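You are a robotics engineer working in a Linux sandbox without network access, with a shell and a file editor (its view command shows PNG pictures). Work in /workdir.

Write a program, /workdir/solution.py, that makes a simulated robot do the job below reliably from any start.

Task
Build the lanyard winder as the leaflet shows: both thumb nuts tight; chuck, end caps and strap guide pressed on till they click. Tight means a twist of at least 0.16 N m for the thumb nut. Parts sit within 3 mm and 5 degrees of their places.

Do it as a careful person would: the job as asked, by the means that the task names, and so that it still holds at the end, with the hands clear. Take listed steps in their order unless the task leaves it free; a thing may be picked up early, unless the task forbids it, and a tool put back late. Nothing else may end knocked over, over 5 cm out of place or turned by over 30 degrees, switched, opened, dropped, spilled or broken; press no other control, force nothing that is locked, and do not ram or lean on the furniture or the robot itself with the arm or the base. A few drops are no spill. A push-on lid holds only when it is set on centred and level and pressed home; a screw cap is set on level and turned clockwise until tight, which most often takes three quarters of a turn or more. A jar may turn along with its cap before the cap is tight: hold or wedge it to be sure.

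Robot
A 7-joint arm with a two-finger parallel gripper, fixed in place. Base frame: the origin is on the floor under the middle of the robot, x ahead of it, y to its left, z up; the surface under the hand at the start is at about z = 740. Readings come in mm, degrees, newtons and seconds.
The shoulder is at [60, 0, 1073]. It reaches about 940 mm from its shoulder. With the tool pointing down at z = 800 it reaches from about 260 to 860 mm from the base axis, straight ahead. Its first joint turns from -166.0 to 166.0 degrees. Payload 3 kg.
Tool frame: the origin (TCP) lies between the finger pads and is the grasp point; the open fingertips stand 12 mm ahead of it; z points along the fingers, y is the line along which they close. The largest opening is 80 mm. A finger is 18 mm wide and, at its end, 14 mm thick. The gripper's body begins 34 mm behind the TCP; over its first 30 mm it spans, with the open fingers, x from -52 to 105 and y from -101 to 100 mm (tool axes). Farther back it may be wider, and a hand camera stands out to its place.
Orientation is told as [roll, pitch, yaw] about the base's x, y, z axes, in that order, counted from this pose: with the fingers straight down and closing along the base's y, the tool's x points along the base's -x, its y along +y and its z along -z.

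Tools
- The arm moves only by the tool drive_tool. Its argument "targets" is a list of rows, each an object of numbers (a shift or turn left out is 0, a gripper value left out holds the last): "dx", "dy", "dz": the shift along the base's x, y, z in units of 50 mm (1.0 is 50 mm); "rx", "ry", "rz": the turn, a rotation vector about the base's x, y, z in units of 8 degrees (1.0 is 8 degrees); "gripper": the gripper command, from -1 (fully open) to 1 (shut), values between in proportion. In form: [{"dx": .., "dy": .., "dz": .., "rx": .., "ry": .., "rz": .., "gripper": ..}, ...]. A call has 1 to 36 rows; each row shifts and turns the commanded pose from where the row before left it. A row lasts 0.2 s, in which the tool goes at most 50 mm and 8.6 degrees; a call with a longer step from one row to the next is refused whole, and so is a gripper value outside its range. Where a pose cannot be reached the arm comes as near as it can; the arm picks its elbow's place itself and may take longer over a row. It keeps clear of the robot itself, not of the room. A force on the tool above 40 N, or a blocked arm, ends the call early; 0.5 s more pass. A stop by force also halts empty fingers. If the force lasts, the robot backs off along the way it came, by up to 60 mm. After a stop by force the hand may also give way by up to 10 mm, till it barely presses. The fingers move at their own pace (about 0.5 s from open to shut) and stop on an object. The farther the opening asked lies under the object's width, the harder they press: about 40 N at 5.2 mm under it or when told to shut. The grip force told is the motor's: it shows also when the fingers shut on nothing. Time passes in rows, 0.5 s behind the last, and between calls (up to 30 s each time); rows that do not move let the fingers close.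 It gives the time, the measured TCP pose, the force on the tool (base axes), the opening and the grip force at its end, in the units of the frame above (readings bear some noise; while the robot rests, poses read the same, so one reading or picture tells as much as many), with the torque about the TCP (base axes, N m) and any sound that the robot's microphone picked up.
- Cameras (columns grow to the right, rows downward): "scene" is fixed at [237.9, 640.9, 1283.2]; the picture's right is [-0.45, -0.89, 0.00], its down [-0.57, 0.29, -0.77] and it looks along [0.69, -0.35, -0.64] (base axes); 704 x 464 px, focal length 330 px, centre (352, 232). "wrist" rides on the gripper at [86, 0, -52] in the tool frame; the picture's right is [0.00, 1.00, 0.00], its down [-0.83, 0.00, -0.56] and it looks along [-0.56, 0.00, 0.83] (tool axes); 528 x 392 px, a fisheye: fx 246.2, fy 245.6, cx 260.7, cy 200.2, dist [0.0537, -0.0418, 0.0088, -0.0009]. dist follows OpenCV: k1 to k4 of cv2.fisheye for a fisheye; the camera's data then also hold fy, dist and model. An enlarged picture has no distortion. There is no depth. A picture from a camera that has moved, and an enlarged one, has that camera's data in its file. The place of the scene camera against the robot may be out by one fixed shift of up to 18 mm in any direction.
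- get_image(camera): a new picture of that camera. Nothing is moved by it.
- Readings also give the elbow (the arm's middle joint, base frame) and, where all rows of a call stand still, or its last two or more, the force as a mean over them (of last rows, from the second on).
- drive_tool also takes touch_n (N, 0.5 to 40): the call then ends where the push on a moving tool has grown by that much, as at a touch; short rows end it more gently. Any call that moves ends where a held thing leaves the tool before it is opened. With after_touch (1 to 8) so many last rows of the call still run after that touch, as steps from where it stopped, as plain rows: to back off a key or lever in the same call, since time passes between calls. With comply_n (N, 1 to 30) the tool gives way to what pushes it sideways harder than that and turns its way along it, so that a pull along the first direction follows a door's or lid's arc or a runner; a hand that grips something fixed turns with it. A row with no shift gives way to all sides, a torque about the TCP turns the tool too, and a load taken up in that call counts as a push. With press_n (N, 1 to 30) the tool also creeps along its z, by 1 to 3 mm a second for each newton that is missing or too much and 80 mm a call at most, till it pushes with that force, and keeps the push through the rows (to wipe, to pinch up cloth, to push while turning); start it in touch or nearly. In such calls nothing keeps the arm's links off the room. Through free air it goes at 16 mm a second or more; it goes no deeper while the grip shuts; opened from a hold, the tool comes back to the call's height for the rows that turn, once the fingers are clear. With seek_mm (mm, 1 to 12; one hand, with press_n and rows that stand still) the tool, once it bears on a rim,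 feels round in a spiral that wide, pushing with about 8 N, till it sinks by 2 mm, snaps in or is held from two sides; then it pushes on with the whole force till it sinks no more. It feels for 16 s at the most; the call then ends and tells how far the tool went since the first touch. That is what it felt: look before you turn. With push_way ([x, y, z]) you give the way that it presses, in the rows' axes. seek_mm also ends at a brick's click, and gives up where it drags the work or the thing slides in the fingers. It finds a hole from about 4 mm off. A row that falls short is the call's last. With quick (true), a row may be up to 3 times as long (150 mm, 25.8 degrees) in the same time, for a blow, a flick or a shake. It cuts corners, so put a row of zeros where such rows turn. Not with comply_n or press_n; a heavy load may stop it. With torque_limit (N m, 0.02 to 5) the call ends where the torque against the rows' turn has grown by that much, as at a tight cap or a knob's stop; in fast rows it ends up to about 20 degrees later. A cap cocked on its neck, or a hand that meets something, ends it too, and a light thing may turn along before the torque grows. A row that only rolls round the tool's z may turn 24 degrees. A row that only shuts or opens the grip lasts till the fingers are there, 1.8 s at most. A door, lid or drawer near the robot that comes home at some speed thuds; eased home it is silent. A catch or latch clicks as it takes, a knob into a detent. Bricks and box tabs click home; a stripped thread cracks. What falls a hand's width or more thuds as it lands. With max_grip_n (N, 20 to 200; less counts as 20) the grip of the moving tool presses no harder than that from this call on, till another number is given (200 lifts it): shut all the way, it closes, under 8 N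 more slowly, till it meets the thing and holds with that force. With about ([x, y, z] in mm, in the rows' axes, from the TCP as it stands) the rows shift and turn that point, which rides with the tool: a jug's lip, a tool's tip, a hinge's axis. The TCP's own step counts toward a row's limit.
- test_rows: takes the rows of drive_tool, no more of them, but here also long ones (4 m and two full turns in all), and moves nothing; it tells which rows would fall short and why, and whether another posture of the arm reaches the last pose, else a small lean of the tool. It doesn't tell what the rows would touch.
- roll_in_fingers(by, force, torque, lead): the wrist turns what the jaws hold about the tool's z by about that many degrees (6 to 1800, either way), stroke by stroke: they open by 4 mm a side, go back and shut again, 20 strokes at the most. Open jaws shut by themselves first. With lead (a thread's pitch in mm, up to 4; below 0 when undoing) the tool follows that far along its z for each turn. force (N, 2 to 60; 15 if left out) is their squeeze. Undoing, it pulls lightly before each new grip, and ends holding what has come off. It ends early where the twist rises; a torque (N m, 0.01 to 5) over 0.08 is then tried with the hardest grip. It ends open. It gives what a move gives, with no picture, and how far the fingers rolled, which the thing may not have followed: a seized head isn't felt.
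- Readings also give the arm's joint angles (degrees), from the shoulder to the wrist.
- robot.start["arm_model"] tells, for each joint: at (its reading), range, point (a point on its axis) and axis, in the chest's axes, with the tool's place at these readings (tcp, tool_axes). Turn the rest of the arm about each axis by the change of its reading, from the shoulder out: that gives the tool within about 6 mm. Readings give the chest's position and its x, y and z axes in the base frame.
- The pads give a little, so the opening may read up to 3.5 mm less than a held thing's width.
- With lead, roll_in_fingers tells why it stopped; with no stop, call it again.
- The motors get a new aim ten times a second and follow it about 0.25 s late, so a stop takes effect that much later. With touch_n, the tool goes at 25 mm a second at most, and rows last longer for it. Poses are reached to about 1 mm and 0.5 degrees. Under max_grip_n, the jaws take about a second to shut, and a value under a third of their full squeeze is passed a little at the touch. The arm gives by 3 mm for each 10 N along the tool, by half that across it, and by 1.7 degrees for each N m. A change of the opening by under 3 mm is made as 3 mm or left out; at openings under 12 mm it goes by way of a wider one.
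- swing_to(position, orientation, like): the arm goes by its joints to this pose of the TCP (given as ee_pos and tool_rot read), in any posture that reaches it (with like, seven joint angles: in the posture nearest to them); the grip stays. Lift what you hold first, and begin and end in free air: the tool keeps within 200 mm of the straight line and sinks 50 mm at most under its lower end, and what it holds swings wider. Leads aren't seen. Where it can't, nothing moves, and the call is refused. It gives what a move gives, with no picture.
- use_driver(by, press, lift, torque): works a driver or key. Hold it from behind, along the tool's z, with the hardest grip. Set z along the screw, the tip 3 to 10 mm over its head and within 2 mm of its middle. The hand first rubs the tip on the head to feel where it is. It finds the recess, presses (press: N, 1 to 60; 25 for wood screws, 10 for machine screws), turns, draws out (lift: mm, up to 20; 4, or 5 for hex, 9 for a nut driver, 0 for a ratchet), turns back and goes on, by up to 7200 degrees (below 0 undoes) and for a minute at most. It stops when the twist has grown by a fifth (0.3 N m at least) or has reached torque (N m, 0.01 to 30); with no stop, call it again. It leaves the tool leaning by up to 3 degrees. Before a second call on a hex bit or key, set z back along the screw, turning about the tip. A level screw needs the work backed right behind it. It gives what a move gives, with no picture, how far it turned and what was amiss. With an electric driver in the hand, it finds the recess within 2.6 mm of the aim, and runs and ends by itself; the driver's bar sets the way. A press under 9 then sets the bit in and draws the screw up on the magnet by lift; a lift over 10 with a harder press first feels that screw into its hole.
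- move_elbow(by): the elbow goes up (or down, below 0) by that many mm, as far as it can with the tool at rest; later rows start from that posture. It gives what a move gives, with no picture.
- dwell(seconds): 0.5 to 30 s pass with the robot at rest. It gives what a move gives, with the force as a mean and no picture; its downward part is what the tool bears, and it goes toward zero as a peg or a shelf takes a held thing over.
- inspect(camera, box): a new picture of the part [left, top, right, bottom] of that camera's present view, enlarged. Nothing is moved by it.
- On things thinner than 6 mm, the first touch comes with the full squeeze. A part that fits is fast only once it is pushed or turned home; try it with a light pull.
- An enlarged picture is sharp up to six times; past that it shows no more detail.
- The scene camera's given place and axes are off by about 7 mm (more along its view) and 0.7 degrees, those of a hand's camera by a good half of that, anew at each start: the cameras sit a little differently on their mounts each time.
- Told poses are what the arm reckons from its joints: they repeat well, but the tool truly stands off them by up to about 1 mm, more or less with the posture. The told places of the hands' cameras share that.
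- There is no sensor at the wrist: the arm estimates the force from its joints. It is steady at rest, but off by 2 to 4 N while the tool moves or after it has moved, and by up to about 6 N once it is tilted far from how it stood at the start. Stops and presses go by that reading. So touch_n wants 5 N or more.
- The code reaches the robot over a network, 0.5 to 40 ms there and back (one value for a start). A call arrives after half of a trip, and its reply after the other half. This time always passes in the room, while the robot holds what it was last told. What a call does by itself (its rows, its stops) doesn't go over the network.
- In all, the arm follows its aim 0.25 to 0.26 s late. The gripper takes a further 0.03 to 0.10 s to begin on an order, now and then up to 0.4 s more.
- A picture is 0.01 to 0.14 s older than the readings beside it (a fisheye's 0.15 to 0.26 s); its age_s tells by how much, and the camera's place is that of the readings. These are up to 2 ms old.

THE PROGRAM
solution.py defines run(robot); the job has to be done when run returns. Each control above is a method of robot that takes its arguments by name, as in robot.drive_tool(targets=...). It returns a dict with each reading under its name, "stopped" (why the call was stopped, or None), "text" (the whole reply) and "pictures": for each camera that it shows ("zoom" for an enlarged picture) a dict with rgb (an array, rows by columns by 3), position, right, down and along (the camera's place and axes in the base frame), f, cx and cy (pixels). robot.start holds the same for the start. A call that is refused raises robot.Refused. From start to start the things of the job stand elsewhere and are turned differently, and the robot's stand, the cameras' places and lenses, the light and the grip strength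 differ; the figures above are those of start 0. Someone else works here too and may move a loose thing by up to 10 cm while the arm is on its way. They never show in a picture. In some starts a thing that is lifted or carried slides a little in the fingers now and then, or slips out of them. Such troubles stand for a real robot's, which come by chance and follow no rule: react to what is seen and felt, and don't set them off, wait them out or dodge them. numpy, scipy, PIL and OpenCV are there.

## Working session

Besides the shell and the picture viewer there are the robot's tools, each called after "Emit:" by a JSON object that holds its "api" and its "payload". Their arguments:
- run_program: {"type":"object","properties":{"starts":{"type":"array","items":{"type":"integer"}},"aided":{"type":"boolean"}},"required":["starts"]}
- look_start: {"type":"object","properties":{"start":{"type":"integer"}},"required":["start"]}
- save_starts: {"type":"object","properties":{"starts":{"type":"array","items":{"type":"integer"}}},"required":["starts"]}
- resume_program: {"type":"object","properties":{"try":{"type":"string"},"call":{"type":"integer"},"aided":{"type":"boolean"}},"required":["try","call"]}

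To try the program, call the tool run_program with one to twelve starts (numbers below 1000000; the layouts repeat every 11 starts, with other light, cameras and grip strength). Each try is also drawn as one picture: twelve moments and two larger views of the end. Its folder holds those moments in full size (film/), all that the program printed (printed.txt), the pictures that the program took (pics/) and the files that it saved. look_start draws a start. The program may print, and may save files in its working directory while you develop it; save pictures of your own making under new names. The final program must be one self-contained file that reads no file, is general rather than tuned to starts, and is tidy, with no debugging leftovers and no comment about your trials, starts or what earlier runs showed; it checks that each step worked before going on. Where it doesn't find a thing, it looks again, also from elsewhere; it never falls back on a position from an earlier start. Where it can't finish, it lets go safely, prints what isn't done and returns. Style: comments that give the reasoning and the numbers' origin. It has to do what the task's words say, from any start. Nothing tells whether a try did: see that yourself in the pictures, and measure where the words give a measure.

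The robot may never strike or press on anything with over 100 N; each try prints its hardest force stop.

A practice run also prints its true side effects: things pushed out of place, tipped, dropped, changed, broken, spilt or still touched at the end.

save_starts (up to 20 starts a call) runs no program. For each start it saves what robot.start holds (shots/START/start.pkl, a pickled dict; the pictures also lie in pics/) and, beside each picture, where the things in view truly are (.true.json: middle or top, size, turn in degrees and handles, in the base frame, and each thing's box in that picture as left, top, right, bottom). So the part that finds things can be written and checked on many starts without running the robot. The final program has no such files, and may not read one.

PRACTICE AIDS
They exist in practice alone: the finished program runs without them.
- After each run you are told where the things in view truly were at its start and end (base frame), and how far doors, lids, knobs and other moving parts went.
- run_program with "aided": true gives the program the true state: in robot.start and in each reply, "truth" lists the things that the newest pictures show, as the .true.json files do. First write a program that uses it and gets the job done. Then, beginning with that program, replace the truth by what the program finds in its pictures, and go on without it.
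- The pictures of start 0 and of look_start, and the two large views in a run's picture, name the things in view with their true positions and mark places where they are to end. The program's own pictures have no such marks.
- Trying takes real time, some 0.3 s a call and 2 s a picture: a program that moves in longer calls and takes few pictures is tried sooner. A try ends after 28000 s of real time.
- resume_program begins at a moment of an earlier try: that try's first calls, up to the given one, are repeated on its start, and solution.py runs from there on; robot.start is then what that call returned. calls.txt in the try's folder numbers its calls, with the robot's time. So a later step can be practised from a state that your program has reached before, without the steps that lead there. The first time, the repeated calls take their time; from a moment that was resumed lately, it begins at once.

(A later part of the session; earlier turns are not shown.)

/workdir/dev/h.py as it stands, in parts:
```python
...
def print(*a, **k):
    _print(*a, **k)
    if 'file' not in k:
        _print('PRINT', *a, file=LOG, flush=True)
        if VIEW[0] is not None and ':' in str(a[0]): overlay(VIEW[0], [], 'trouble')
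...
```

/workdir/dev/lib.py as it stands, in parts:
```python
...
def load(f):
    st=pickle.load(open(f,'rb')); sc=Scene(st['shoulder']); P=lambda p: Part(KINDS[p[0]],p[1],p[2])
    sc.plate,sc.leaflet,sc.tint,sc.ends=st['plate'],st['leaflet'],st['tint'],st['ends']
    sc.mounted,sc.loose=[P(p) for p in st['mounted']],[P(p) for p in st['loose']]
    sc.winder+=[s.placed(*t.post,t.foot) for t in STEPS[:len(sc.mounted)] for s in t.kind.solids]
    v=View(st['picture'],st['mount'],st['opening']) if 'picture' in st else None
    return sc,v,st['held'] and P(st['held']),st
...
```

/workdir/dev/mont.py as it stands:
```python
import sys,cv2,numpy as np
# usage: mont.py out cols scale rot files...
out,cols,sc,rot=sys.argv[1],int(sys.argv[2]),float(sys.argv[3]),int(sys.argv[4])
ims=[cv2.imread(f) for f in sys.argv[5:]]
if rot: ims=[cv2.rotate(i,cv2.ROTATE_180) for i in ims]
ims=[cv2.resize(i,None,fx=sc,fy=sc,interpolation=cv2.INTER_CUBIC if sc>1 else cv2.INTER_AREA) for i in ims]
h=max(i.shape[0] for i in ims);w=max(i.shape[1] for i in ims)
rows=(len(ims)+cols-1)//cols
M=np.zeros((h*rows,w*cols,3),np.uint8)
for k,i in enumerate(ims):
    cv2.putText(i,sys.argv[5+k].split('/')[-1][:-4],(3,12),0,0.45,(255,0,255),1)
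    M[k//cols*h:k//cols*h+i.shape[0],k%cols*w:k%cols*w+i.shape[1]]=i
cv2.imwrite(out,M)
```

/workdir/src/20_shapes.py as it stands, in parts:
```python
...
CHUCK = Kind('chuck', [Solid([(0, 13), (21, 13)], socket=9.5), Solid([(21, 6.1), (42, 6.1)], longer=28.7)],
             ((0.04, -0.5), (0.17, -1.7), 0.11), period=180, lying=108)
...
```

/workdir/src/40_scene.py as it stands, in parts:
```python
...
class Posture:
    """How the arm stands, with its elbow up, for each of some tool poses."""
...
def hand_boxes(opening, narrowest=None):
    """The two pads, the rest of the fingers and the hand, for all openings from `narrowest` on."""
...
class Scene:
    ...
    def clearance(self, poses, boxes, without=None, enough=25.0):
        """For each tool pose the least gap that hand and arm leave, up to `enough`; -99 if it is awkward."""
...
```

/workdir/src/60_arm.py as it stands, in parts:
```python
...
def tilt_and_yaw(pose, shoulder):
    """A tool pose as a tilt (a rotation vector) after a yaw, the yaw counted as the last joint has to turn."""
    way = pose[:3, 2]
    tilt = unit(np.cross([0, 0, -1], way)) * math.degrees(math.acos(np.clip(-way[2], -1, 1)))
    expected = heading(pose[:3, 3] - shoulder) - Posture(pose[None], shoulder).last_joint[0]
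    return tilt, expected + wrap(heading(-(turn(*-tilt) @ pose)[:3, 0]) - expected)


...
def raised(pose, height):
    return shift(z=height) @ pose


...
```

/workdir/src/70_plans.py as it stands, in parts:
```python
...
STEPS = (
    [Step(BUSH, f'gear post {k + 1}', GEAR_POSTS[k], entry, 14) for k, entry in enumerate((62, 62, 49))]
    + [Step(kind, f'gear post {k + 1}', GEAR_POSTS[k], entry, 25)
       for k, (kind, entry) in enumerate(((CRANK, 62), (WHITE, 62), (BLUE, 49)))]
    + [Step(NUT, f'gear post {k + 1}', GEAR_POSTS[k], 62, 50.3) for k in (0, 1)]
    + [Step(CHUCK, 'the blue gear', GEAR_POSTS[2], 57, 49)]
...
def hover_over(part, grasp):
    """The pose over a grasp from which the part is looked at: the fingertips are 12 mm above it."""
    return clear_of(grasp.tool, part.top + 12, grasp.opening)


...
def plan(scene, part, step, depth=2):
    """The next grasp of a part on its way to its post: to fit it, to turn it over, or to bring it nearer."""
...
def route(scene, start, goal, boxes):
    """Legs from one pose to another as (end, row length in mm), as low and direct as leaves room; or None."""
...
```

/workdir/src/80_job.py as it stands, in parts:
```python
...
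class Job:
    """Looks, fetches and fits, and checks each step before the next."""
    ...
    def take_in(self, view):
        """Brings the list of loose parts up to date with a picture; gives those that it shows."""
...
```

```bash
cd /workdir && python dev/sm.py 024 | cut -c1-330; W=200 ./lg 024_start47 '===== chuck' | sed 's/stops so far.*//' | cut -c1-220 | tail -50
```

```text
## /workdir/runs/024_start47
 find_plate 0.88 [ 544. -384.] calibrate 6 views 0.81 [ 2.58 1.81 -4.26 0.01 -0.33 -0.37] survey [ 551.72 -396.02 740.4 ] [array([611.85, -24.97, -0.43]), array([-615.45, -2.85, -0
brass bush r 41 c15: pick(l0 c9) h0.93 w0.89 w0.83 seat[-0.22 0.94 y0.0]
brass bush r 71 c19: pick(l0 c12)
   !! brass bush on gear post 2: the brass bush is no longer where it was seen
brass bush r 80 c21: pick(l0 c20) h0.92 w0.86 w0.86 seat[-0.63 0.92 y-0.0]
brass bush r 114 c24: pick(l5 c18) h0.76 w0.64 w0.87 seat[0.47 0.85 y-0.0]
crank wheel r 148 c27: pick(l25 c28D) h0.45 pick(l0 c9) LEFT
   !! crank wheel on gear post 1: the crank wheel left the fingers
crank wheel r 189 c30: pick(l0 c9) h0.22
   !! crank wheel on gear post 1: the crank wheel is not seen in the fingers w0.07 find_plate 0.13 [ 764. -780.] h0.47
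crank wheel r 233 c34: w0.85 seat[1.65 0.13 y-151.5] w0.87 seat[5.82 0.06 y59.5] w0.83 seat[-0.31 0.12 y179.0] pick(l0 c9) h0.57 w0.75 w0.81 seat[0.48 0.61 y1.0]
white gear r 271 c37: pick(l0 c4) h0.55(7) h0.50 w0.76 w0.74 seat[0.02 0.59 y9.5]
blue gear r 317 c51: pick(l10 c9) h0.62 w0.53 w0.68 seat[0.22 0.62 y1.3]
thumb nut r 364 c64: pick(l0 c6) h0.90 w0.67 w0.66 seat[7.43 0.89 y0.2] tw1 tw0 w0.67 seat[-0.14 0.82 y0.1]
thumb nut r 705 c69: pick(l0 c9) h0.88 w0.64 w0.66 seat[7.26 0.87 y0.0] tw42 tw2 w0.68 seat[0.05 0.77 y0.1]
chuck r 1072 c73: EMPTY EMPTY EMPTY EMPTY EMPTY EMPTY EMPTY EMPTY
   !! chuck on the blue gear: no chuck can be found or reached EMPTY
chuck r 1136 c92: pick(l20 c25D) LEFT
   !! chuck on the blue gear: the chuck left the fingers w0.70
chuck r 1169 c100: pick(l25 c29D) h0.74 pick(l30 c33D)
   !! chuck on the blue gear: there is no clear way
chuck r 1211 c111: pick(l30 c33D)
   !! chuck on the blue gear: there is no clear way
chuck r 1219 c114: pick(l30 c33D)
   !! chuck on the blue gear: there is no clear way
chuck r 1228 c118: pick(l30 c33D)
   !! chuck on the blue gear: there is no clear way
chuck r 1237 c122: pick(l30 c33D)
   !! chuck on the blue gear: there is no clear way
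chuck r 1245 c125: pick(l30 c33D)
   !! chuck on the blue gear: there is no clear way
   !! Stopped: chuck on the blue gear failed eight times. Not done: chuck on the blue gear; roller on roller post 1; roller on roller post 2
   !! real 1252 cpu 127
## /workdir/runs/024_start48
 find_plate 0.89 [628. 60.] calibrate 6 views 0.77 [ 3.21 -7.16 9.01 0.11 -0.13 -0.12] survey [619.71 60.11 739.95] [array([615.1 , 9.01, -0.08]), array([-614.9 , 7.57, 0.18])] 
brass bush r 39 c14: pick(l5 c15) h0.93 w0.91 w0.81 seat[-1.01 0.93 y0.1]
brass bush r 73 c16: pick(l0 c9) h0.94 w0.85 w0.87 seat[-0.64 0.92 y0.1]
brass bush r 111 c19: pick(l10 c32) h0.69 w0.75 w0.81 seat[-0.03 0.74 y-0.0]
crank wheel r 139 c21: pick(l20 c26D) h0.53 pick(l0 c13) h0.49 w0.77 w0.81 seat[0.26 0.61 y-0.0]
white gear r 203 c25: pick(l5 c7) h0.49 w0.74 w0.77 seat[0.30 0.61 y11.3]
blue gear r 246 c36: pick(l0 c7) h0.54(3) w0.61 w0.67 seat[-0.19 0.60 y-1.3]
thumb nut r 291 c50: pick(l5 c9) h0.84 w0.67 w0.67 seat[7.52 0.85 y0.0] tw64 tw2 w0.70 seat[-0.21 0.71 y-0.0]
thumb nut r 613 c54: pick(l0 c5) h0.74 w0.69 w0.67 seat[7.54 0.85 y0.1] tw0 tw1 w0.59 seat[0.05 0.74 y0.2]
chuck r 968 c59: pick(l0 c6D) h0.73 pick(l27 c26D) h0.85 pick(l0 c22) h0.82 w0.66 snap@22 w0.68 seat[-0.51 0.84 y-0.1]
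roller r 1090 c75: pick(l0 c8) h0.73 w0.68 w0.67 seat[-0.53 0.58 y0.2]
roller r 1132 c82: pick(l0 c7) h0.70 w0.70 SEEK w0.68 seat[-0.11 0.70 y0.2]
roller r 1201 c86: pick(l0 c5) h0.69 w0.68 w0.71 seat[-0.59 0.61 y0.2]
end cap r 1254 c91: pick(l0 c4) h0.73 w0.60 snap@14 w0.59 seat[-0.23 0.83 y0.2]
end cap r 1312 c98: pick(l10 c4) h0.78 w0.68 snap@14 w0.66 seat[-0.31 0.85 y0.1]
end cap r 1359 c106: pick(l0 c6) h0.70 w0.67 snap@22 w0.68 seat[-0.13 0.82 y0.2]
strap guide r 1415 c109: pick(l0 c1D) h0.65(8) pick(l45 c21D) h0.75 pick(l10 c10) h0.76 w0.59 snap@14 w0.54 seat[-0.10 0.75 y-0.3]
   !! The winder is built: all parts are seen on their seats, the nuts are tight and the push fits have clicked.
   !! real 1539 cpu 119
## /workdir/runs/024_start49
 find_plate 0.89 [612. 164.] calibrate 6 views 0.76 [-0.98 -2.77 11.28 -0.47 0.02 0.08] survey [619.34 159.3 739.06] [array([615.3 , -7.11, 0.63]), array([-612.2 , -7.57, 1.24])]
brass bush r 36 c12: pick(l0 c13) h0.87 w0.91 w0.86 seat[-0.17 0.86 y-0.0]
brass bush r 65 c14: pick(l0 c9) h0.93 w0.83 w0.83 seat[-0.91 0.92 y-0.0]
brass bush r 99 c16: pick(l5 c18) h0.80 w0.74 w0.77 seat[0.18 0.80 y0.0]
crank wheel r 132 c19: pick(l45 c26D) REPLAN pick(l25 c29D) REPLAN pick(l45 c26D) h0.62 pick(l10 c9) h0.60 w0.78 SEEK w0.80 seat[0.45 0.57 y-2.0]
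white gear r 212 c23: pick(l10 c8) h0.54 w0.71 w0.74 seat[0.35 0.60 y-7.2]
blue gear r 258 c34: pick(l15 c9D) h0.56 pick(l5 c11) h0.48 w0.66 w0.70 seat[-0.08 0.56 y-2.5]
thumb nut r 350 c61: pick(l0 c6) h0.77 w0.62 w0.58 seat[7.52 0.86 y0.0] tw64 tw2 w0.55 seat[0.01 0.78 y-0.0]
thumb nut r 668 c67: pick(l0 c9) h0.85 w0.65 w0.64 seat[7.35 0.82 y0.1] tw2 tw2 w0.64 seat[-0.07 0.78 y0.1]
chuck r 1024 c73: EMPTY EMPTY EMPTY pick(l27 c31D) h0.87 pick(l0 c22) h0.83 w0.69 snap@22 w0.72 seat[-0.02 0.87 y-0.0]
roller r 1130 c87: pick(l0 c5) h0.70 w0.68 w0.70 seat[-0.41 0.60 y0.1]
roller r 1165 c91: pick(l5 c8) h0.66 w0.65 w0.68 seat[-0.65 0.72 y0.1]
roller r 1212 c94: pick(l0 c7) h0.71 w0.66 SEEK w0.72 seat[-0.44 0.65 y0.1]
end cap r 1253 c98: pick(l0 c8) h0.74 w0.64 snap@22 w0.65 seat[-0.38 0.84 y0.1]
end cap r 1308 c101: pick(l0 c18) h0.70 w0.74 snap@14 w0.73 seat[0.12 0.82 y0.0]
end cap r 1353 c103: pick(l10 c14) h0.73 w0.65 snap@22 w0.71 seat[-0.22 0.81 y0.1]
strap guide r 1412 c105: pick(l45 c24D) h0.81 pick(l10 c11) h0.78 w0.61 snap@22 w0.66 seat[-0.10 0.73 y0.5]
   !! The winder is built: all parts are seen on their seats, the nuts are tight and the push fits have clicked.
   !! real 1513 cpu 113
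  #621 d {1} t1143 P620.6 -43.3 836.2 R-0.4 25.1 -62.8 F-0.4 -2.9 2.0 T0.17 -0.16 -0.22 w54.5/0  
  #622 d {10} t1146 P581.3 -39.7 946.2 R0.1 10.1 -4.4 F0.4 -0.5 -0.2 T0.01 -0.1 -0.28 w54.5/0  
take_in [('chuck', [622.0, -42.0, 753.0], 108, (1.25))]
pick chuck [622.   -42.42 752.7 ] lean 30 cost 33 drop
  #625 d {1 max_grip_n: 200} t1149 P581.3 -39.7 946.2 R0.1 10.1 -4.4 F-0.1 0.5 -0.2 T-0.08 -0.1 -0.27 w80.0/0  
PRINT chuck on the blue gear: there is no clear way
  #627 d {3} t1152 P504.3 -33.9 1013.7 R0.1 9.9 -4.4 F0.6 -0.1 0.5 T0.12 -0.02 0.0 w80.0/0  
take_in [('chuck', [622.0, -42.0, 753.0], 108, (1.24))]
===== chuck on the blue gear real 1211 cpu 111
  #630 d {3} t1156 P582.1 -38.9 947.2 R0.1 10.3 -4.4 F-0.4 -1.3 -0.5 T-0.05 -0.19 -0.02 w80.0/0  
take_in [('chuck', [622.0, -43.0, 753.0], 108, (1.26))]
pick chuck [622.15 -42.62 752.73] lean 30 cost 33 drop
  #633 d {1 max_grip_n: 200} t1158 P581.3 -38.7 946.3 R0.1 10.1 -4.4 F-0.6 0.0 0.1 T-0.01 -0.2 -0.03 w80.0/0  
PRINT chuck on the blue gear: there is no clear way
  #635 d {3} t1162 P504.1 -33.4 1014.6 R0.1 10.0 -4.4 F-0.3 -0.9 -0.8 T0.07 -0.01 -0.04 w80.0/0  
take_in [('chuck', [622.0, -42.0, 753.0], 108, (1.26))]
===== chuck on the blue gear real 1219 cpu 114
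  #638 d {3} t1165 P580.9 -39.1 945.8 R0.0 10.1 -3.9 F-1.3 -0.3 1.1 T-0.19 -0.1 0.05 w80.0/0  
take_in [('chuck', [622.0, -43.0, 753.0], 108, (1.28))]
pick chuck [621.9  -42.54 752.7 ] lean 30 cost 33 drop
  #641 d {1 max_grip_n: 200} t1168 P580.6 -39.2 945.9 R0.0 9.9 -3.9 F-1.0 0.0 0.5 T-0.19 -0.05 0.06 w80.0/0  
PRINT chuck on the blue gear: there is no clear way
  #643 d {3} t1172 P504.0 -33.6 1014.3 R0.1 9.9 -4.4 F0.3 -0.9 0.1 T0.1 -0.15 0.02 w80.0/0  
take_in [('chuck', [622.0, -42.0, 753.0], 108, (1.25))]
===== chuck on the blue gear real 1228 cpu 118
  #646 d {3} t1175 P582.0 -38.7 947.1 R0.1 10.2 -4.4 F0.2 -1.1 0.7 T0.05 -0.1 -0.04 w80.0/0  
take_in [('chuck', [622.0, -43.0, 753.0], 108, (1.28))]
pick chuck [622.15 -42.55 752.73] lean 30 cost 33 drop
  #649 d {1 max_grip_n: 200} t1178 P581.5 -39.0 947.0 R0.1 10.1 -4.4 F0.0 -0.5 -0.5 T-0.04 -0.02 -0.03 w80.0/0  
PRINT chuck on the blue gear: there is no clear way
  #651 d {3} t1181 P504.4 -33.5 1013.7 R0.1 9.9 -4.4 F-0.7 -0.5 -0.4 T0.06 -0.15 -0.2 w80.0/0  
take_in [('chuck', [622.0, -42.0, 753.0], 108, (1.26))]
===== chuck on the blue gear real 1237 cpu 122
  #654 d {3} t1185 P581.0 -39.0 946.3 R-0.5 9.9 -4.5 F-0.3 -0.1 -0.1 T-0.04 -0.13 -0.08 w80.0/0  
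take_in [('chuck', [622.0, -43.0, 753.0], 108, (1.26))]
pick chuck [621.97 -42.52 752.73] lean 30 cost 33 drop
  #657 d {1 max_grip_n: 200} t1187 P581.1 -39.1 946.4 R-0.4 9.8 -4.5 F-0.6 -0.1 -0.2 T-0.03 -0.13 -0.08 w80.0/0  
PRINT chuck on the blue gear: there is no clear way
  #659 d {3} t1191 P504.3 -33.3 1014.0 R0.1 9.9 -4.0 F-0.1 -0.5 0.7 T0.07 0.0 -0.1 w80.0/0  
take_in [('chuck', [622.0, -42.0, 753.0], 108, (1.26))]
===== chuck on the blue gear real 1245 cpu 125
  #662 d {3} t1194 P581.5 -39.0 946.6 R0.1 10.2 -4.0 F0.3 1.1 0.3 T-0.18 0.04 0.0 w80.0/0  
take_in [('chuck', [622.0, -42.0, 753.0], 108, (1.29))]
pick chuck [621.88 -42.4  752.71] lean 30 cost 33 drop
  #665 d {1 max_grip_n: 200} t1196 P581.5 -39.2 946.4 R0.1 10.0 -4.0 F-1.1 0.4 0.4 T-0.08 -0.14 -0.02 w80.0/0  
PRINT chuck on the blue gear: there is no clear way
PRINT Stopped: chuck on the blue gear failed eight times. Not done: chuck on the blue gear; roller on roller post 1; roller on roller post 2; roller on roller post 3; end cap on roller post 1; end cap
  #666 d {7} t1200 P452.8 -297.7 1000.3 R0.2 0.1 -45.1 F0.4 -1.1 1.0 T0.08 0.01 0.01 w80.0/0  
  #667 d {1 max_grip_n: 200} t1200 P452.8 -297.8 1000.4 R0.1 0.1 -45.0 F0.2 -0.8 1.0 T0.05 -0.02 0.02 w80.0/0  
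PRINT real 1252 cpu 127
```

```bash
cd /workdir && W=200 ./lg 024_start47 '===== chuck' '#621' | sed 's/stops so far.*//' | grep -v '^  #.* d {' | cut -c1-260 | head -70; grep -m12 take_in runs/024_start47/log.txt | cut -c1-500
```

```text
===== chuck on the blue gear real 1072 cpu 73
take_in [('chuck', [288.0, -814.0, 753.0], 108, (1.26)), ('brass bush', [298.0, -791.0, 751.0], 90, (0.79))]
take_in []
take_in []
take_in [('roller', [313.0, -376.0, 754.0], 0, (1.21))]
take_in [('roller', [312.0, -376.0, 754.0], 0, (1.19)), ('end cap', [361.0, -601.0, 747.0], 0, (1.22)), ('end cap', [276.0, -501.0, 747.0], 0, (1.26))]
take_in [('strap guide', [161.0, -729.0, 750.0], 90, (1.22)), ('end cap', [276.0, -501.0, 747.0], 0, (1.3))]
take_in [('chuck', [288.0, -815.0, 753.0], 108, (1.26)), ('strap guide', [161.0, -728.0, 750.0], 90, (1.21)), ('roller', [442.0, -635.0, 754.0], 0, (1.23)), ('brass bush', [290.0, -785.0, 746.0], 0, (
take_in [('roller', [442.0, -635.0, 754.0], 0, (1.26)), ('roller', [581.0, -554.0, 754.0], 0, (1.27)), ('end cap', [452.0, -703.0, 747.0], 0, (1.26)), ('end cap', [360.0, -601.0, 747.0], 0, (1.32))]
take_in [('roller', [581.0, -555.0, 754.0], 0, (1.3))]
take_in []
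take_in []
take_in []
take_in []
take_in [('roller', [312.0, -376.0, 754.0], 0, (1.2))]
take_in [('roller', [442.0, -635.0, 754.0], 0, (1.14)), ('roller', [313.0, -376.0, 754.0], 0, (1.1)), ('end cap', [361.0, -601.0, 747.0], 0, (1.25)), ('end cap', [276.0, -501.0, 747.0], 0, (1.28))]
take_in [('strap guide', [161.0, -728.0, 750.0], 90, (1.22)), ('end cap', [276.0, -501.0, 747.0], 0, (1.26))]
take_in [('chuck', [288.0, -815.0, 753.0], 108, (1.23)), ('strap guide', [161.0, -728.0, 750.0], 90, (1.18)), ('brass bush', [291.0, -785.0, 746.0], 0, (0.76)), ('end cap', [452.0, -702.0, 747.0], 0, 
take_in [('roller', [442.0, -635.0, 754.0], 0, (1.22)), ('roller', [581.0, -554.0, 754.0], 0, (1.12)), ('end cap', [452.0, -702.0, 747.0], 0, (1.26)), ('end cap', [360.0, -600.0, 747.0], 0, (1.35))]
take_in [('roller', [581.0, -554.0, 754.0], 0, (1.31)), ('roller', [441.0, -635.0, 754.0], 0, (1.27))]
take_in []
take_in []
PRINT chuck on the blue gear: no chuck can be found or reached
take_in []
===== chuck on the blue gear real 1136 cpu 92
take_in [('chuck', [288.0, -814.0, 753.0], 108, (1.25)), ('brass bush', [292.0, -790.0, 746.0], 0, (0.75))]
pick chuck [ 288.23 -814.36  752.76] lean 20 cost 25 drop
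  #578 move_elbow {by: 200} t1074 P261.8 -718.9 923.8 R-0.1 -8.0 -74.0 F0.1 0.1 -0.1 T-0.1 -0.07 -0.04 w59.7/0  out of reach, approached as far as the arm can: row 1
picked True [ 287.97 -814.33  752.84]
PRINT chuck on the blue gear: the chuck left the fingers
winder_in 0.70 [-0.15  0.44  0.04]
take_in [('chuck', [403.0, -558.0, 753.0], 108, (1.26)), ('roller', [312.0, -377.0, 754.0], 0, (1.27)), ('roller', [442.0, -636.0, 754.0], 0, (1.12)), ('end cap', [452.0, -703.0, 747.0], 0, (1.21))]
===== chuck on the blue gear real 1169 cpu 100
take_in [('chuck', [403.0, -558.0, 753.0], 108, (1.29)), ('roller', [442.0, -635.0, 754.0], 0, (1.14)), ('end cap', [360.0, -601.0, 747.0], 0, (1.27)), ('end cap', [275.0, -501.0, 747.0], 0, (1.36))]
pick chuck [ 403.29 -558.23  752.76] lean 25 cost 29 drop
picked True [ 403.02 -558.37  752.88]
see_held 0.7380851918816882 shift [-0.01  1.11 -0.01] turn [-0.1  -0.19 -0.04]
===== chuck on the blue gear real 1211 cpu 111
take_in [('chuck', [622.0, -43.0, 753.0], 108, (1.26))]
pick chuck [622.15 -42.62 752.73] lean 30 cost 33 drop
PRINT chuck on the blue gear: there is no clear way
take_in [('chuck', [622.0, -42.0, 753.0], 108, (1.26))]
===== chuck on the blue gear real 1219 cpu 114
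take_in [('chuck', [622.0, -43.0, 753.0], 108, (1.28))]
pick chuck [621.9  -42.54 752.7 ] lean 30 cost 33 drop
PRINT chuck on the blue gear: there is no clear way
take_in [('chuck', [622.0, -42.0, 753.0], 108, (1.25))]
===== chuck on the blue gear real 1228 cpu 118
take_in [('chuck', [622.0, -43.0, 753.0], 108, (1.28))]
pick chuck [622.15 -42.55 752.73] lean 30 cost 33 drop
PRINT chuck on the blue gear: there is no clear way
take_in [('chuck', [622.0, -42.0, 753.0], 108, (1.26))]
===== chuck on the blue gear real 1237 cpu 122
take_in [('chuck', [622.0, -43.0, 753.0], 108, (1.26))]
pick chuck [621.97 -42.52 752.73] lean 30 cost 33 drop
PRINT chuck on the blue gear: there is no clear way
take_in [('chuck', [622.0, -42.0, 753.0], 108, (1.26))]
===== chuck on the blue gear real 1245 cpu 125
take_in [('chuck', [622.0, -42.0, 753.0], 108, (1.29))]
pick chuck [621.88 -42.4  752.71] lean 30 cost 33 drop
PRINT chuck on the blue gear: there is no clear way
PRINT Stopped: chuck on the blue gear failed eight times. Not done: chuck on the blue gear; roller on roller post 1; roller on roller post 2; roller on roller post 3; end cap on roller post 1; end cap
PRINT real 1252 cpu 127
take_in [('roller', [312.0, -376.0, 754.0], 0, np.float64(1.25)), ('roller', [442.0, -635.0, 754.0], 0, np.float64(1.16)), ('roller', [582.0, -555.0, 754.0], 0, np.float64(1.02)), ('thumb nut', [345.0, -536.0, 748.0], 0, np.float64(1.28)), ('thumb nut', [211.0, -453.0, 748.0], 0, np.float64(1.37)), ('brass bush', [549.0, -237.0, 746.0], 0, np.float64(1.27)), ('brass bush', [399.0, -309.0, 746.0], 0, np.float64(1.37)), ('end cap', [452.0, -703.0, 747.0], 0, np.float64(1.12)), ('end cap', [360.0, 
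take_in [('chuck', [302.0, -803.0, 761.0], 0, np.float64(0.78)), ('chuck', [287.0, -812.0, 753.0], 108, np.float64(0.81)), ('strap guide', [161.0, -728.0, 750.0], 90, np.float64(1.14)), ('roller', [442.0, -635.0, 754.0], 0, np.float64(1.17)), ('thumb nut', [345.0, -536.0, 748.0], 0, np.float64(1.33)), ('thumb nut', [211.0, -453.0, 748.0], 0, np.float64(1.39)), ('brass bush', [292.0, -789.0, 746.0], 0, np.float64(0.85)), ('end cap', [361.0, -601.0, 747.0], 0, np.float64(1.22)), ('end cap', [276.0
take_in [('crank wheel', [903.0, -291.0, 765.0], 0, np.float64(1.15)), ('blue gear', [620.0, -161.0, 756.0], 0, np.float64(0.95)), ('roller', [581.0, -555.0, 754.0], 0, np.float64(1.17)), ('brass bush', [398.0, -309.0, 746.0], 0, np.float64(1.27)), ('brass bush', [548.0, -237.0, 746.0], 0, np.float64(1.37)), ('brass bush', [698.0, -100.0, 746.0], 0, np.float64(1.39))]
take_in [('crank wheel', [903.0, -291.0, 765.0], 0, np.float64(1.13)), ('white gear', [807.0, -47.0, 752.0], 0, np.float64(1.1)), ('blue gear', [620.0, -161.0, 756.0], 0, np.float64(0.97)), ('brass bush', [698.0, -100.0, 746.0], 0, np.float64(1.37))]
take_in [('white gear', [807.0, -47.0, 752.0], 0, np.float64(0.97)), ('blue gear', [620.0, -161.0, 756.0], 0, np.float64(1.07)), ('brass bush', [698.0, -100.0, 746.0], 0, np.float64(1.39))]
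take_in [('blue gear', [620.0, -161.0, 756.0], 0, np.float64(1.06)), ('brass bush', [548.0, -237.0, 746.0], 0, np.float64(1.39))]
take_in [('blue gear', [620.0, -161.0, 756.0], 0, np.float64(1.0)), ('brass bush', [600.0, -212.0, 746.0], 0, np.float64(1.39)), ('brass bush', [399.0, -309.0, 746.0], 0, np.float64(1.35))]
take_in [('blue gear', [620.0, -161.0, 756.0], 0, np.float64(0.96)), ('brass bush', [599.0, -212.0, 746.0], 0, np.float64(1.4))]
take_in [('roller', [312.0, -377.0, 754.0], 0, np.float64(1.2)), ('brass bush', [399.0, -309.0, 746.0], 0, np.float64(1.34))]
take_in [('crank wheel', [902.0, -290.0, 766.0], 0, np.float64(1.06))]
take_in [('crank wheel', [580.0, 43.0, 766.0], 0, np.float64(1.11))]
take_in [('crank wheel', [580.0, 43.0, 766.0], 0, np.float64(1.14))]
```

```bash
cd /workdir && W=200 ./lg 024_start47 '===== crank' '===== white' | sed 's/stops so far.*//' | cut -c1-200 | sed -n '20,75p'; ls runs/024_start47/o1[5-9]* runs/024_start47/o2[0-2]*
```

```text
see_held 0.44934426109247233 shift [-0.07 -0.18  0.04] turn [-0.01  0.11  0.2 ]
  #156 d {5 touch_n: 10} t214 P622.4 46.9 785.4 R-0.1 -24.9 146.6 F0.0 -2.2 0.0 T0.23 -0.19 0.03 w12.8/44  
  #157 d {7 touch_n: 5} t216 P622.9 47.1 780.1 R0.0 -25.0 146.6 F1.3 -0.6 3.3 T0.11 0.15 0.07 w12.8/43 STOP stopped in row 7: the force on the tool changed by as much as was asked; the commanded pose 
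  #158 d {1 max_grip_n: 200} t217 P622.9 47.1 780.0 R0.0 -25.0 146.6 F1.7 -0.4 0.7 T-0.01 0.11 0.07 w26.7/0  
  #159 d {6} t219 P622.4 47.3 818.6 R0.0 -25.0 146.6 F-0.1 -1.6 1.1 T0.2 -0.16 -0.19 w26.7/0  
  #160 d {1} t220 P622.4 47.1 835.2 R0.0 -25.0 146.6 F1.4 -2.3 1.5 T0.17 0.02 -0.3 w26.7/0  
  #161 d {21} t224 P538.0 39.0 959.5 R0.0 9.9 4.5 F0.0 0.7 -0.1 T-0.02 -0.03 -0.01 w26.7/0  
take_in [('crank wheel', [580.0, 43.0, 766.0], 0, (1.11))]
pick crank wheel [580.05  43.14 765.55] lean 0 cost 9 
  #164 d {1 max_grip_n: 200} t227 P538.0 38.9 959.3 R0.1 9.9 4.7 F0.2 0.2 -0.2 T0.01 -0.04 0.0 w39.7/0  
  #165 d {4} t228 P579.5 42.7 835.5 R-0.2 0.0 26.0 F-0.3 -0.5 -0.8 T0.06 -0.13 0.09 w39.7/0  
  #166 d {1} t229 P580.2 42.7 816.4 R-0.3 -0.2 25.8 F-0.4 0.3 0.3 T-0.02 -0.07 0.0 w39.7/0  
  #169 d {1 touch_n: 10} t231 P578.8 42.9 811.7 R-0.2 -0.1 25.8 F0.3 -0.8 0.0 T0.2 -0.07 0.12 w39.7/0  
  #170 d {11 touch_n: 10} t233 P579.1 42.4 769.2 R-0.2 -0.2 25.8 F-0.8 0.7 -0.1 T-0.11 -0.07 0.09 w39.7/0  
  #171 d {5 touch_n: 6.0} t235 P579.0 42.5 763.9 R-0.2 -0.1 25.8 F-0.5 1.3 0.2 T-0.13 0.02 0.03 w39.7/0  
  #172 d {1 max_grip_n: 20} t236 P579.0 42.5 764.0 R-0.2 -0.2 25.8 F-0.5 1.1 0.3 T-0.18 -0.02 0.01 w25.5/18  
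  #173 d {1 max_grip_n: 200} t237 P579.0 42.4 764.0 R-0.2 -0.2 25.8 F-0.7 1.3 0.4 T-0.1 0.05 0.03 w25.2/42  
  #174 d {9} t239 P578.8 42.6 810.4 R0.0 0.1 25.8 F0.4 -0.2 -0.5 T-0.01 0.03 0.0 w0.0/30 STOP stopped in row 7: the held thing left the tool; the commanded pose is now the measured one
PRINT crank wheel on gear post 1: the crank wheel left the fingers
  #176 d {1} t241 P578.9 42.7 834.9 R-0.1 0.1 25.8 F0.2 -0.1 -0.6 T0.02 -0.03 -0.11 w0.0/30  
  #177 d {5} t242 P501.9 36.2 1014.7 R-0.1 9.8 4.6 F0.9 0.3 0.9 T0.08 0.05 0.05 w0.0/30  
take_in [('crank wheel', [580.0, 43.0, 766.0], 0, (1.14))]
===== crank wheel on gear post 1 real 189 cpu 30
  #180 d {2} t245 P538.5 39.4 958.9 R-0.1 10.1 4.7 F-1.1 -1.2 0.4 T0.07 -0.17 0.09 w0.0/30  
take_in [('crank wheel', [580.0, 42.0, 766.0], 0, (1.08))]
pick crank wheel [579.78  42.41 765.59] lean 0 cost 9 
  #183 d {1 max_grip_n: 200} t248 P538.2 39.4 958.9 R-0.1 9.9 4.7 F-1.2 -2.0 -0.7 T0.21 -0.16 0.06 w40.0/0  
  #184 d {5} t249 P579.4 42.3 835.6 R0.1 0.0 28.1 F0.4 -0.2 0.2 T-0.02 0.06 0.02 w40.0/0  
  #185 d {1} t250 P580.1 42.5 816.5 R0.0 -0.1 28.0 F0.7 -1.1 0.8 T0.07 0.09 -0.03 w40.0/0  
  #188 d {2 touch_n: 10} t252 P578.9 42.0 812.8 R0.1 -0.1 27.9 F-0.2 1.3 0.3 T-0.15 -0.1 0.1 w40.0/0  
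  #189 d {11 touch_n: 10} t255 P578.9 42.2 768.9 R0.1 -0.1 28.0 F-0.2 1.0 -0.3 T-0.18 -0.1 0.19 w40.0/0  
  #190 d {5 touch_n: 6.0} t256 P579.1 42.3 764.1 R0.1 0.0 27.9 F0.7 -1.0 -0.2 T0.19 0.11 0.11 w40.0/0  
  #191 d {1 max_grip_n: 20} t258 P579.2 42.4 764.4 R0.2 -0.1 28.0 F0.7 -1.1 -0.2 T0.25 0.12 0.14 w25.5/18  
  #192 d {1 max_grip_n: 200} t259 P579.1 42.3 764.5 R0.0 0.1 27.9 F-0.1 -0.5 -0.2 T0.16 -0.05 0.12 w24.9/42  
  #193 d {9} t261 P579.4 41.9 826.2 R0.0 0.2 27.9 F-0.9 1.2 -1.5 T-0.18 -0.06 -0.06 w24.9/41  
picked True [578.82  42.17 765.6 ]
  #194 d {1} t262 P579.0 41.8 835.0 R0.0 0.2 27.9 F-0.6 -0.2 -1.2 T-0.02 -0.06 -0.08 w24.9/42  
  #195 d {12} t265 P629.5 -317.8 839.2 R-0.2 0.1 64.7 F0.3 0.2 -1.5 T0.02 -0.03 0.04 w24.9/41  
see_held 0.21731991170363255 shift [0.02 0.12 0.14] turn [-0.04 -0.23 -0.6 ]
PRINT crank wheel on gear post 1: the crank wheel is not seen in the fingers
  #199 d {15} t271 P482.4 -341.1 1067.7 R0.2 10.0 -38.6 F0.2 -0.8 -1.8 T0.1 0.03 -0.02 w24.9/40  
winder_in 0.07 [-0.46 -2.24  0.02]
  #202 get_image
find_plate 0.13 [ 764. -780.]
  #203 d {11} t277 P579.5 41.9 836.0 R0.0 0.1 21.4 F0.4 0.7 -0.8 T-0.11 -0.04 0.05 w24.9/41  
  #204 d {1} t278 P580.2 43.0 795.5 R0.0 0.1 21.4 F-1.1 0.0 -0.8 T-0.08 -0.09 0.05 w24.9/41  
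see_held 0.468495750805695 shift [-0.09  0.2   0.03] turn [-0.08  0.04 -1.92]
  #207 d {5 touch_n: 10} t281 P579.4 42.2 770.5 R-0.1 -0.2 19.2 F-0.6 -0.2 -1.1 T0.06 -0.09 0.17 w24.9/40  
  #208 d {7 touch_n: 5} t283 P579.9 42.7 764.6 R0.0 -0.2 19.2 F0.3 0.0 0.4 T0.02 -0.01 0.09 w24.9/41 STOP stopped in row 7: the force on the tool changed by as much as was asked; the commanded pose no
  #209 d {1 max_grip_n: 200} t284 P579.9 42.7 764.5 R0.0 -0.2 19.2 F0.1 -0.1 0.3 T0.0 -0.06 0.1 w39.7/0  
  #210 d {8} t286 P580.0 42.9 818.7 R0.0 -0.2 19.2 F0.2 0.3 -0.3 T-0.09 -0.07 -0.05 w39.7/0  
  #211 d {1} t287 P579.1 42.5 835.0 R0.0 -0.2 19.2 F-1.3 -0.9 -1.0 T0.15 -0.22 0.01 w39.7/0  
  #212 d {9} t289 P561.7 -281.3 1027.6 R0.4 10.2 -28.9 F0.6 -0.8 0.1 T0.04 0.06 -0.02 w39.7/0  
take_in [('blue gear', [620.0, -161.0, 756.0], 0, (1.0))]
===== crank wheel on gear post 1 real 233 cpu 34
  #215 d {4} t292 P624.8 -314.8 904.9 R-0.2 10.3 -29.3 F0.3 -0.4 0.5 T0.12 0.09 0.06 w39.7/0  
runs/024_start47/o174_trouble.png
runs/024_start47/o193_pick.png
runs/024_start47/o197_trouble.png
runs/024_start47/o217_seat.png
runs/024_start47/o220_seat.png
runs/024_start47/o223_seat.png
```

```bash
cd /workdir && python dev/mont.py v/m.png 2 1 0 runs/024_start47/o193_pick.png runs/024_start47/o197_trouble.png; ls runs/024_start47/v18* runs/024_start47/v19* runs/024_start47/v66*; cat > dev/d7.py <<'E'
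exec(open('dev/lib.py').read())
sc,v,held,st=load('runs/024_start47/v664_z.pkl')
Job.take_in(type('J',(),dict(scene=sc,held=None))(),v)
part=[p for p in sc.loose if p.kind is CHUCK][0]
g=plan(sc,part,STEPS[8]); h=hover_over(part,g); print(tilt_and_yaw(h,sc.shoulder),h[:3,3])
b=hand_boxes(g.opening)
for z in (0,10,20,40,60,100,150):
    P=Posture(raised(h,z)[None],sc.shoulder); print(z,P.easy,P.last_joint,P.strain,sc.clearance([raised(h,z)],b))
print(route(sc,v.tool,h,b))
E
python dev/d7.py
```

```text
runs/024_start47/v182_z.pkl
runs/024_start47/v187_z.pkl
runs/024_start47/v197_z.pkl
runs/024_start47/v661_z.pkl
runs/024_start47/v664_z.pkl
(array([-13.75,  26.66,   0.  ]), np.float64(207.28090275282196)) [632.03 -37.17 800.13]
0 [ True] [-198.77] [4.94] [25.]
10 [ True] [-198.97] [4.94] [25.]
20 [False] [-199.18] [4.94] [-99.]
40 [False] [-199.6] [4.95] [-99.]
60 [False] [-200.02] [4.95] [-99.]
100 [False] [-200.9] [4.96] [-99.]
150 [False] [-202.03] [4.98] [-99.]
None
```

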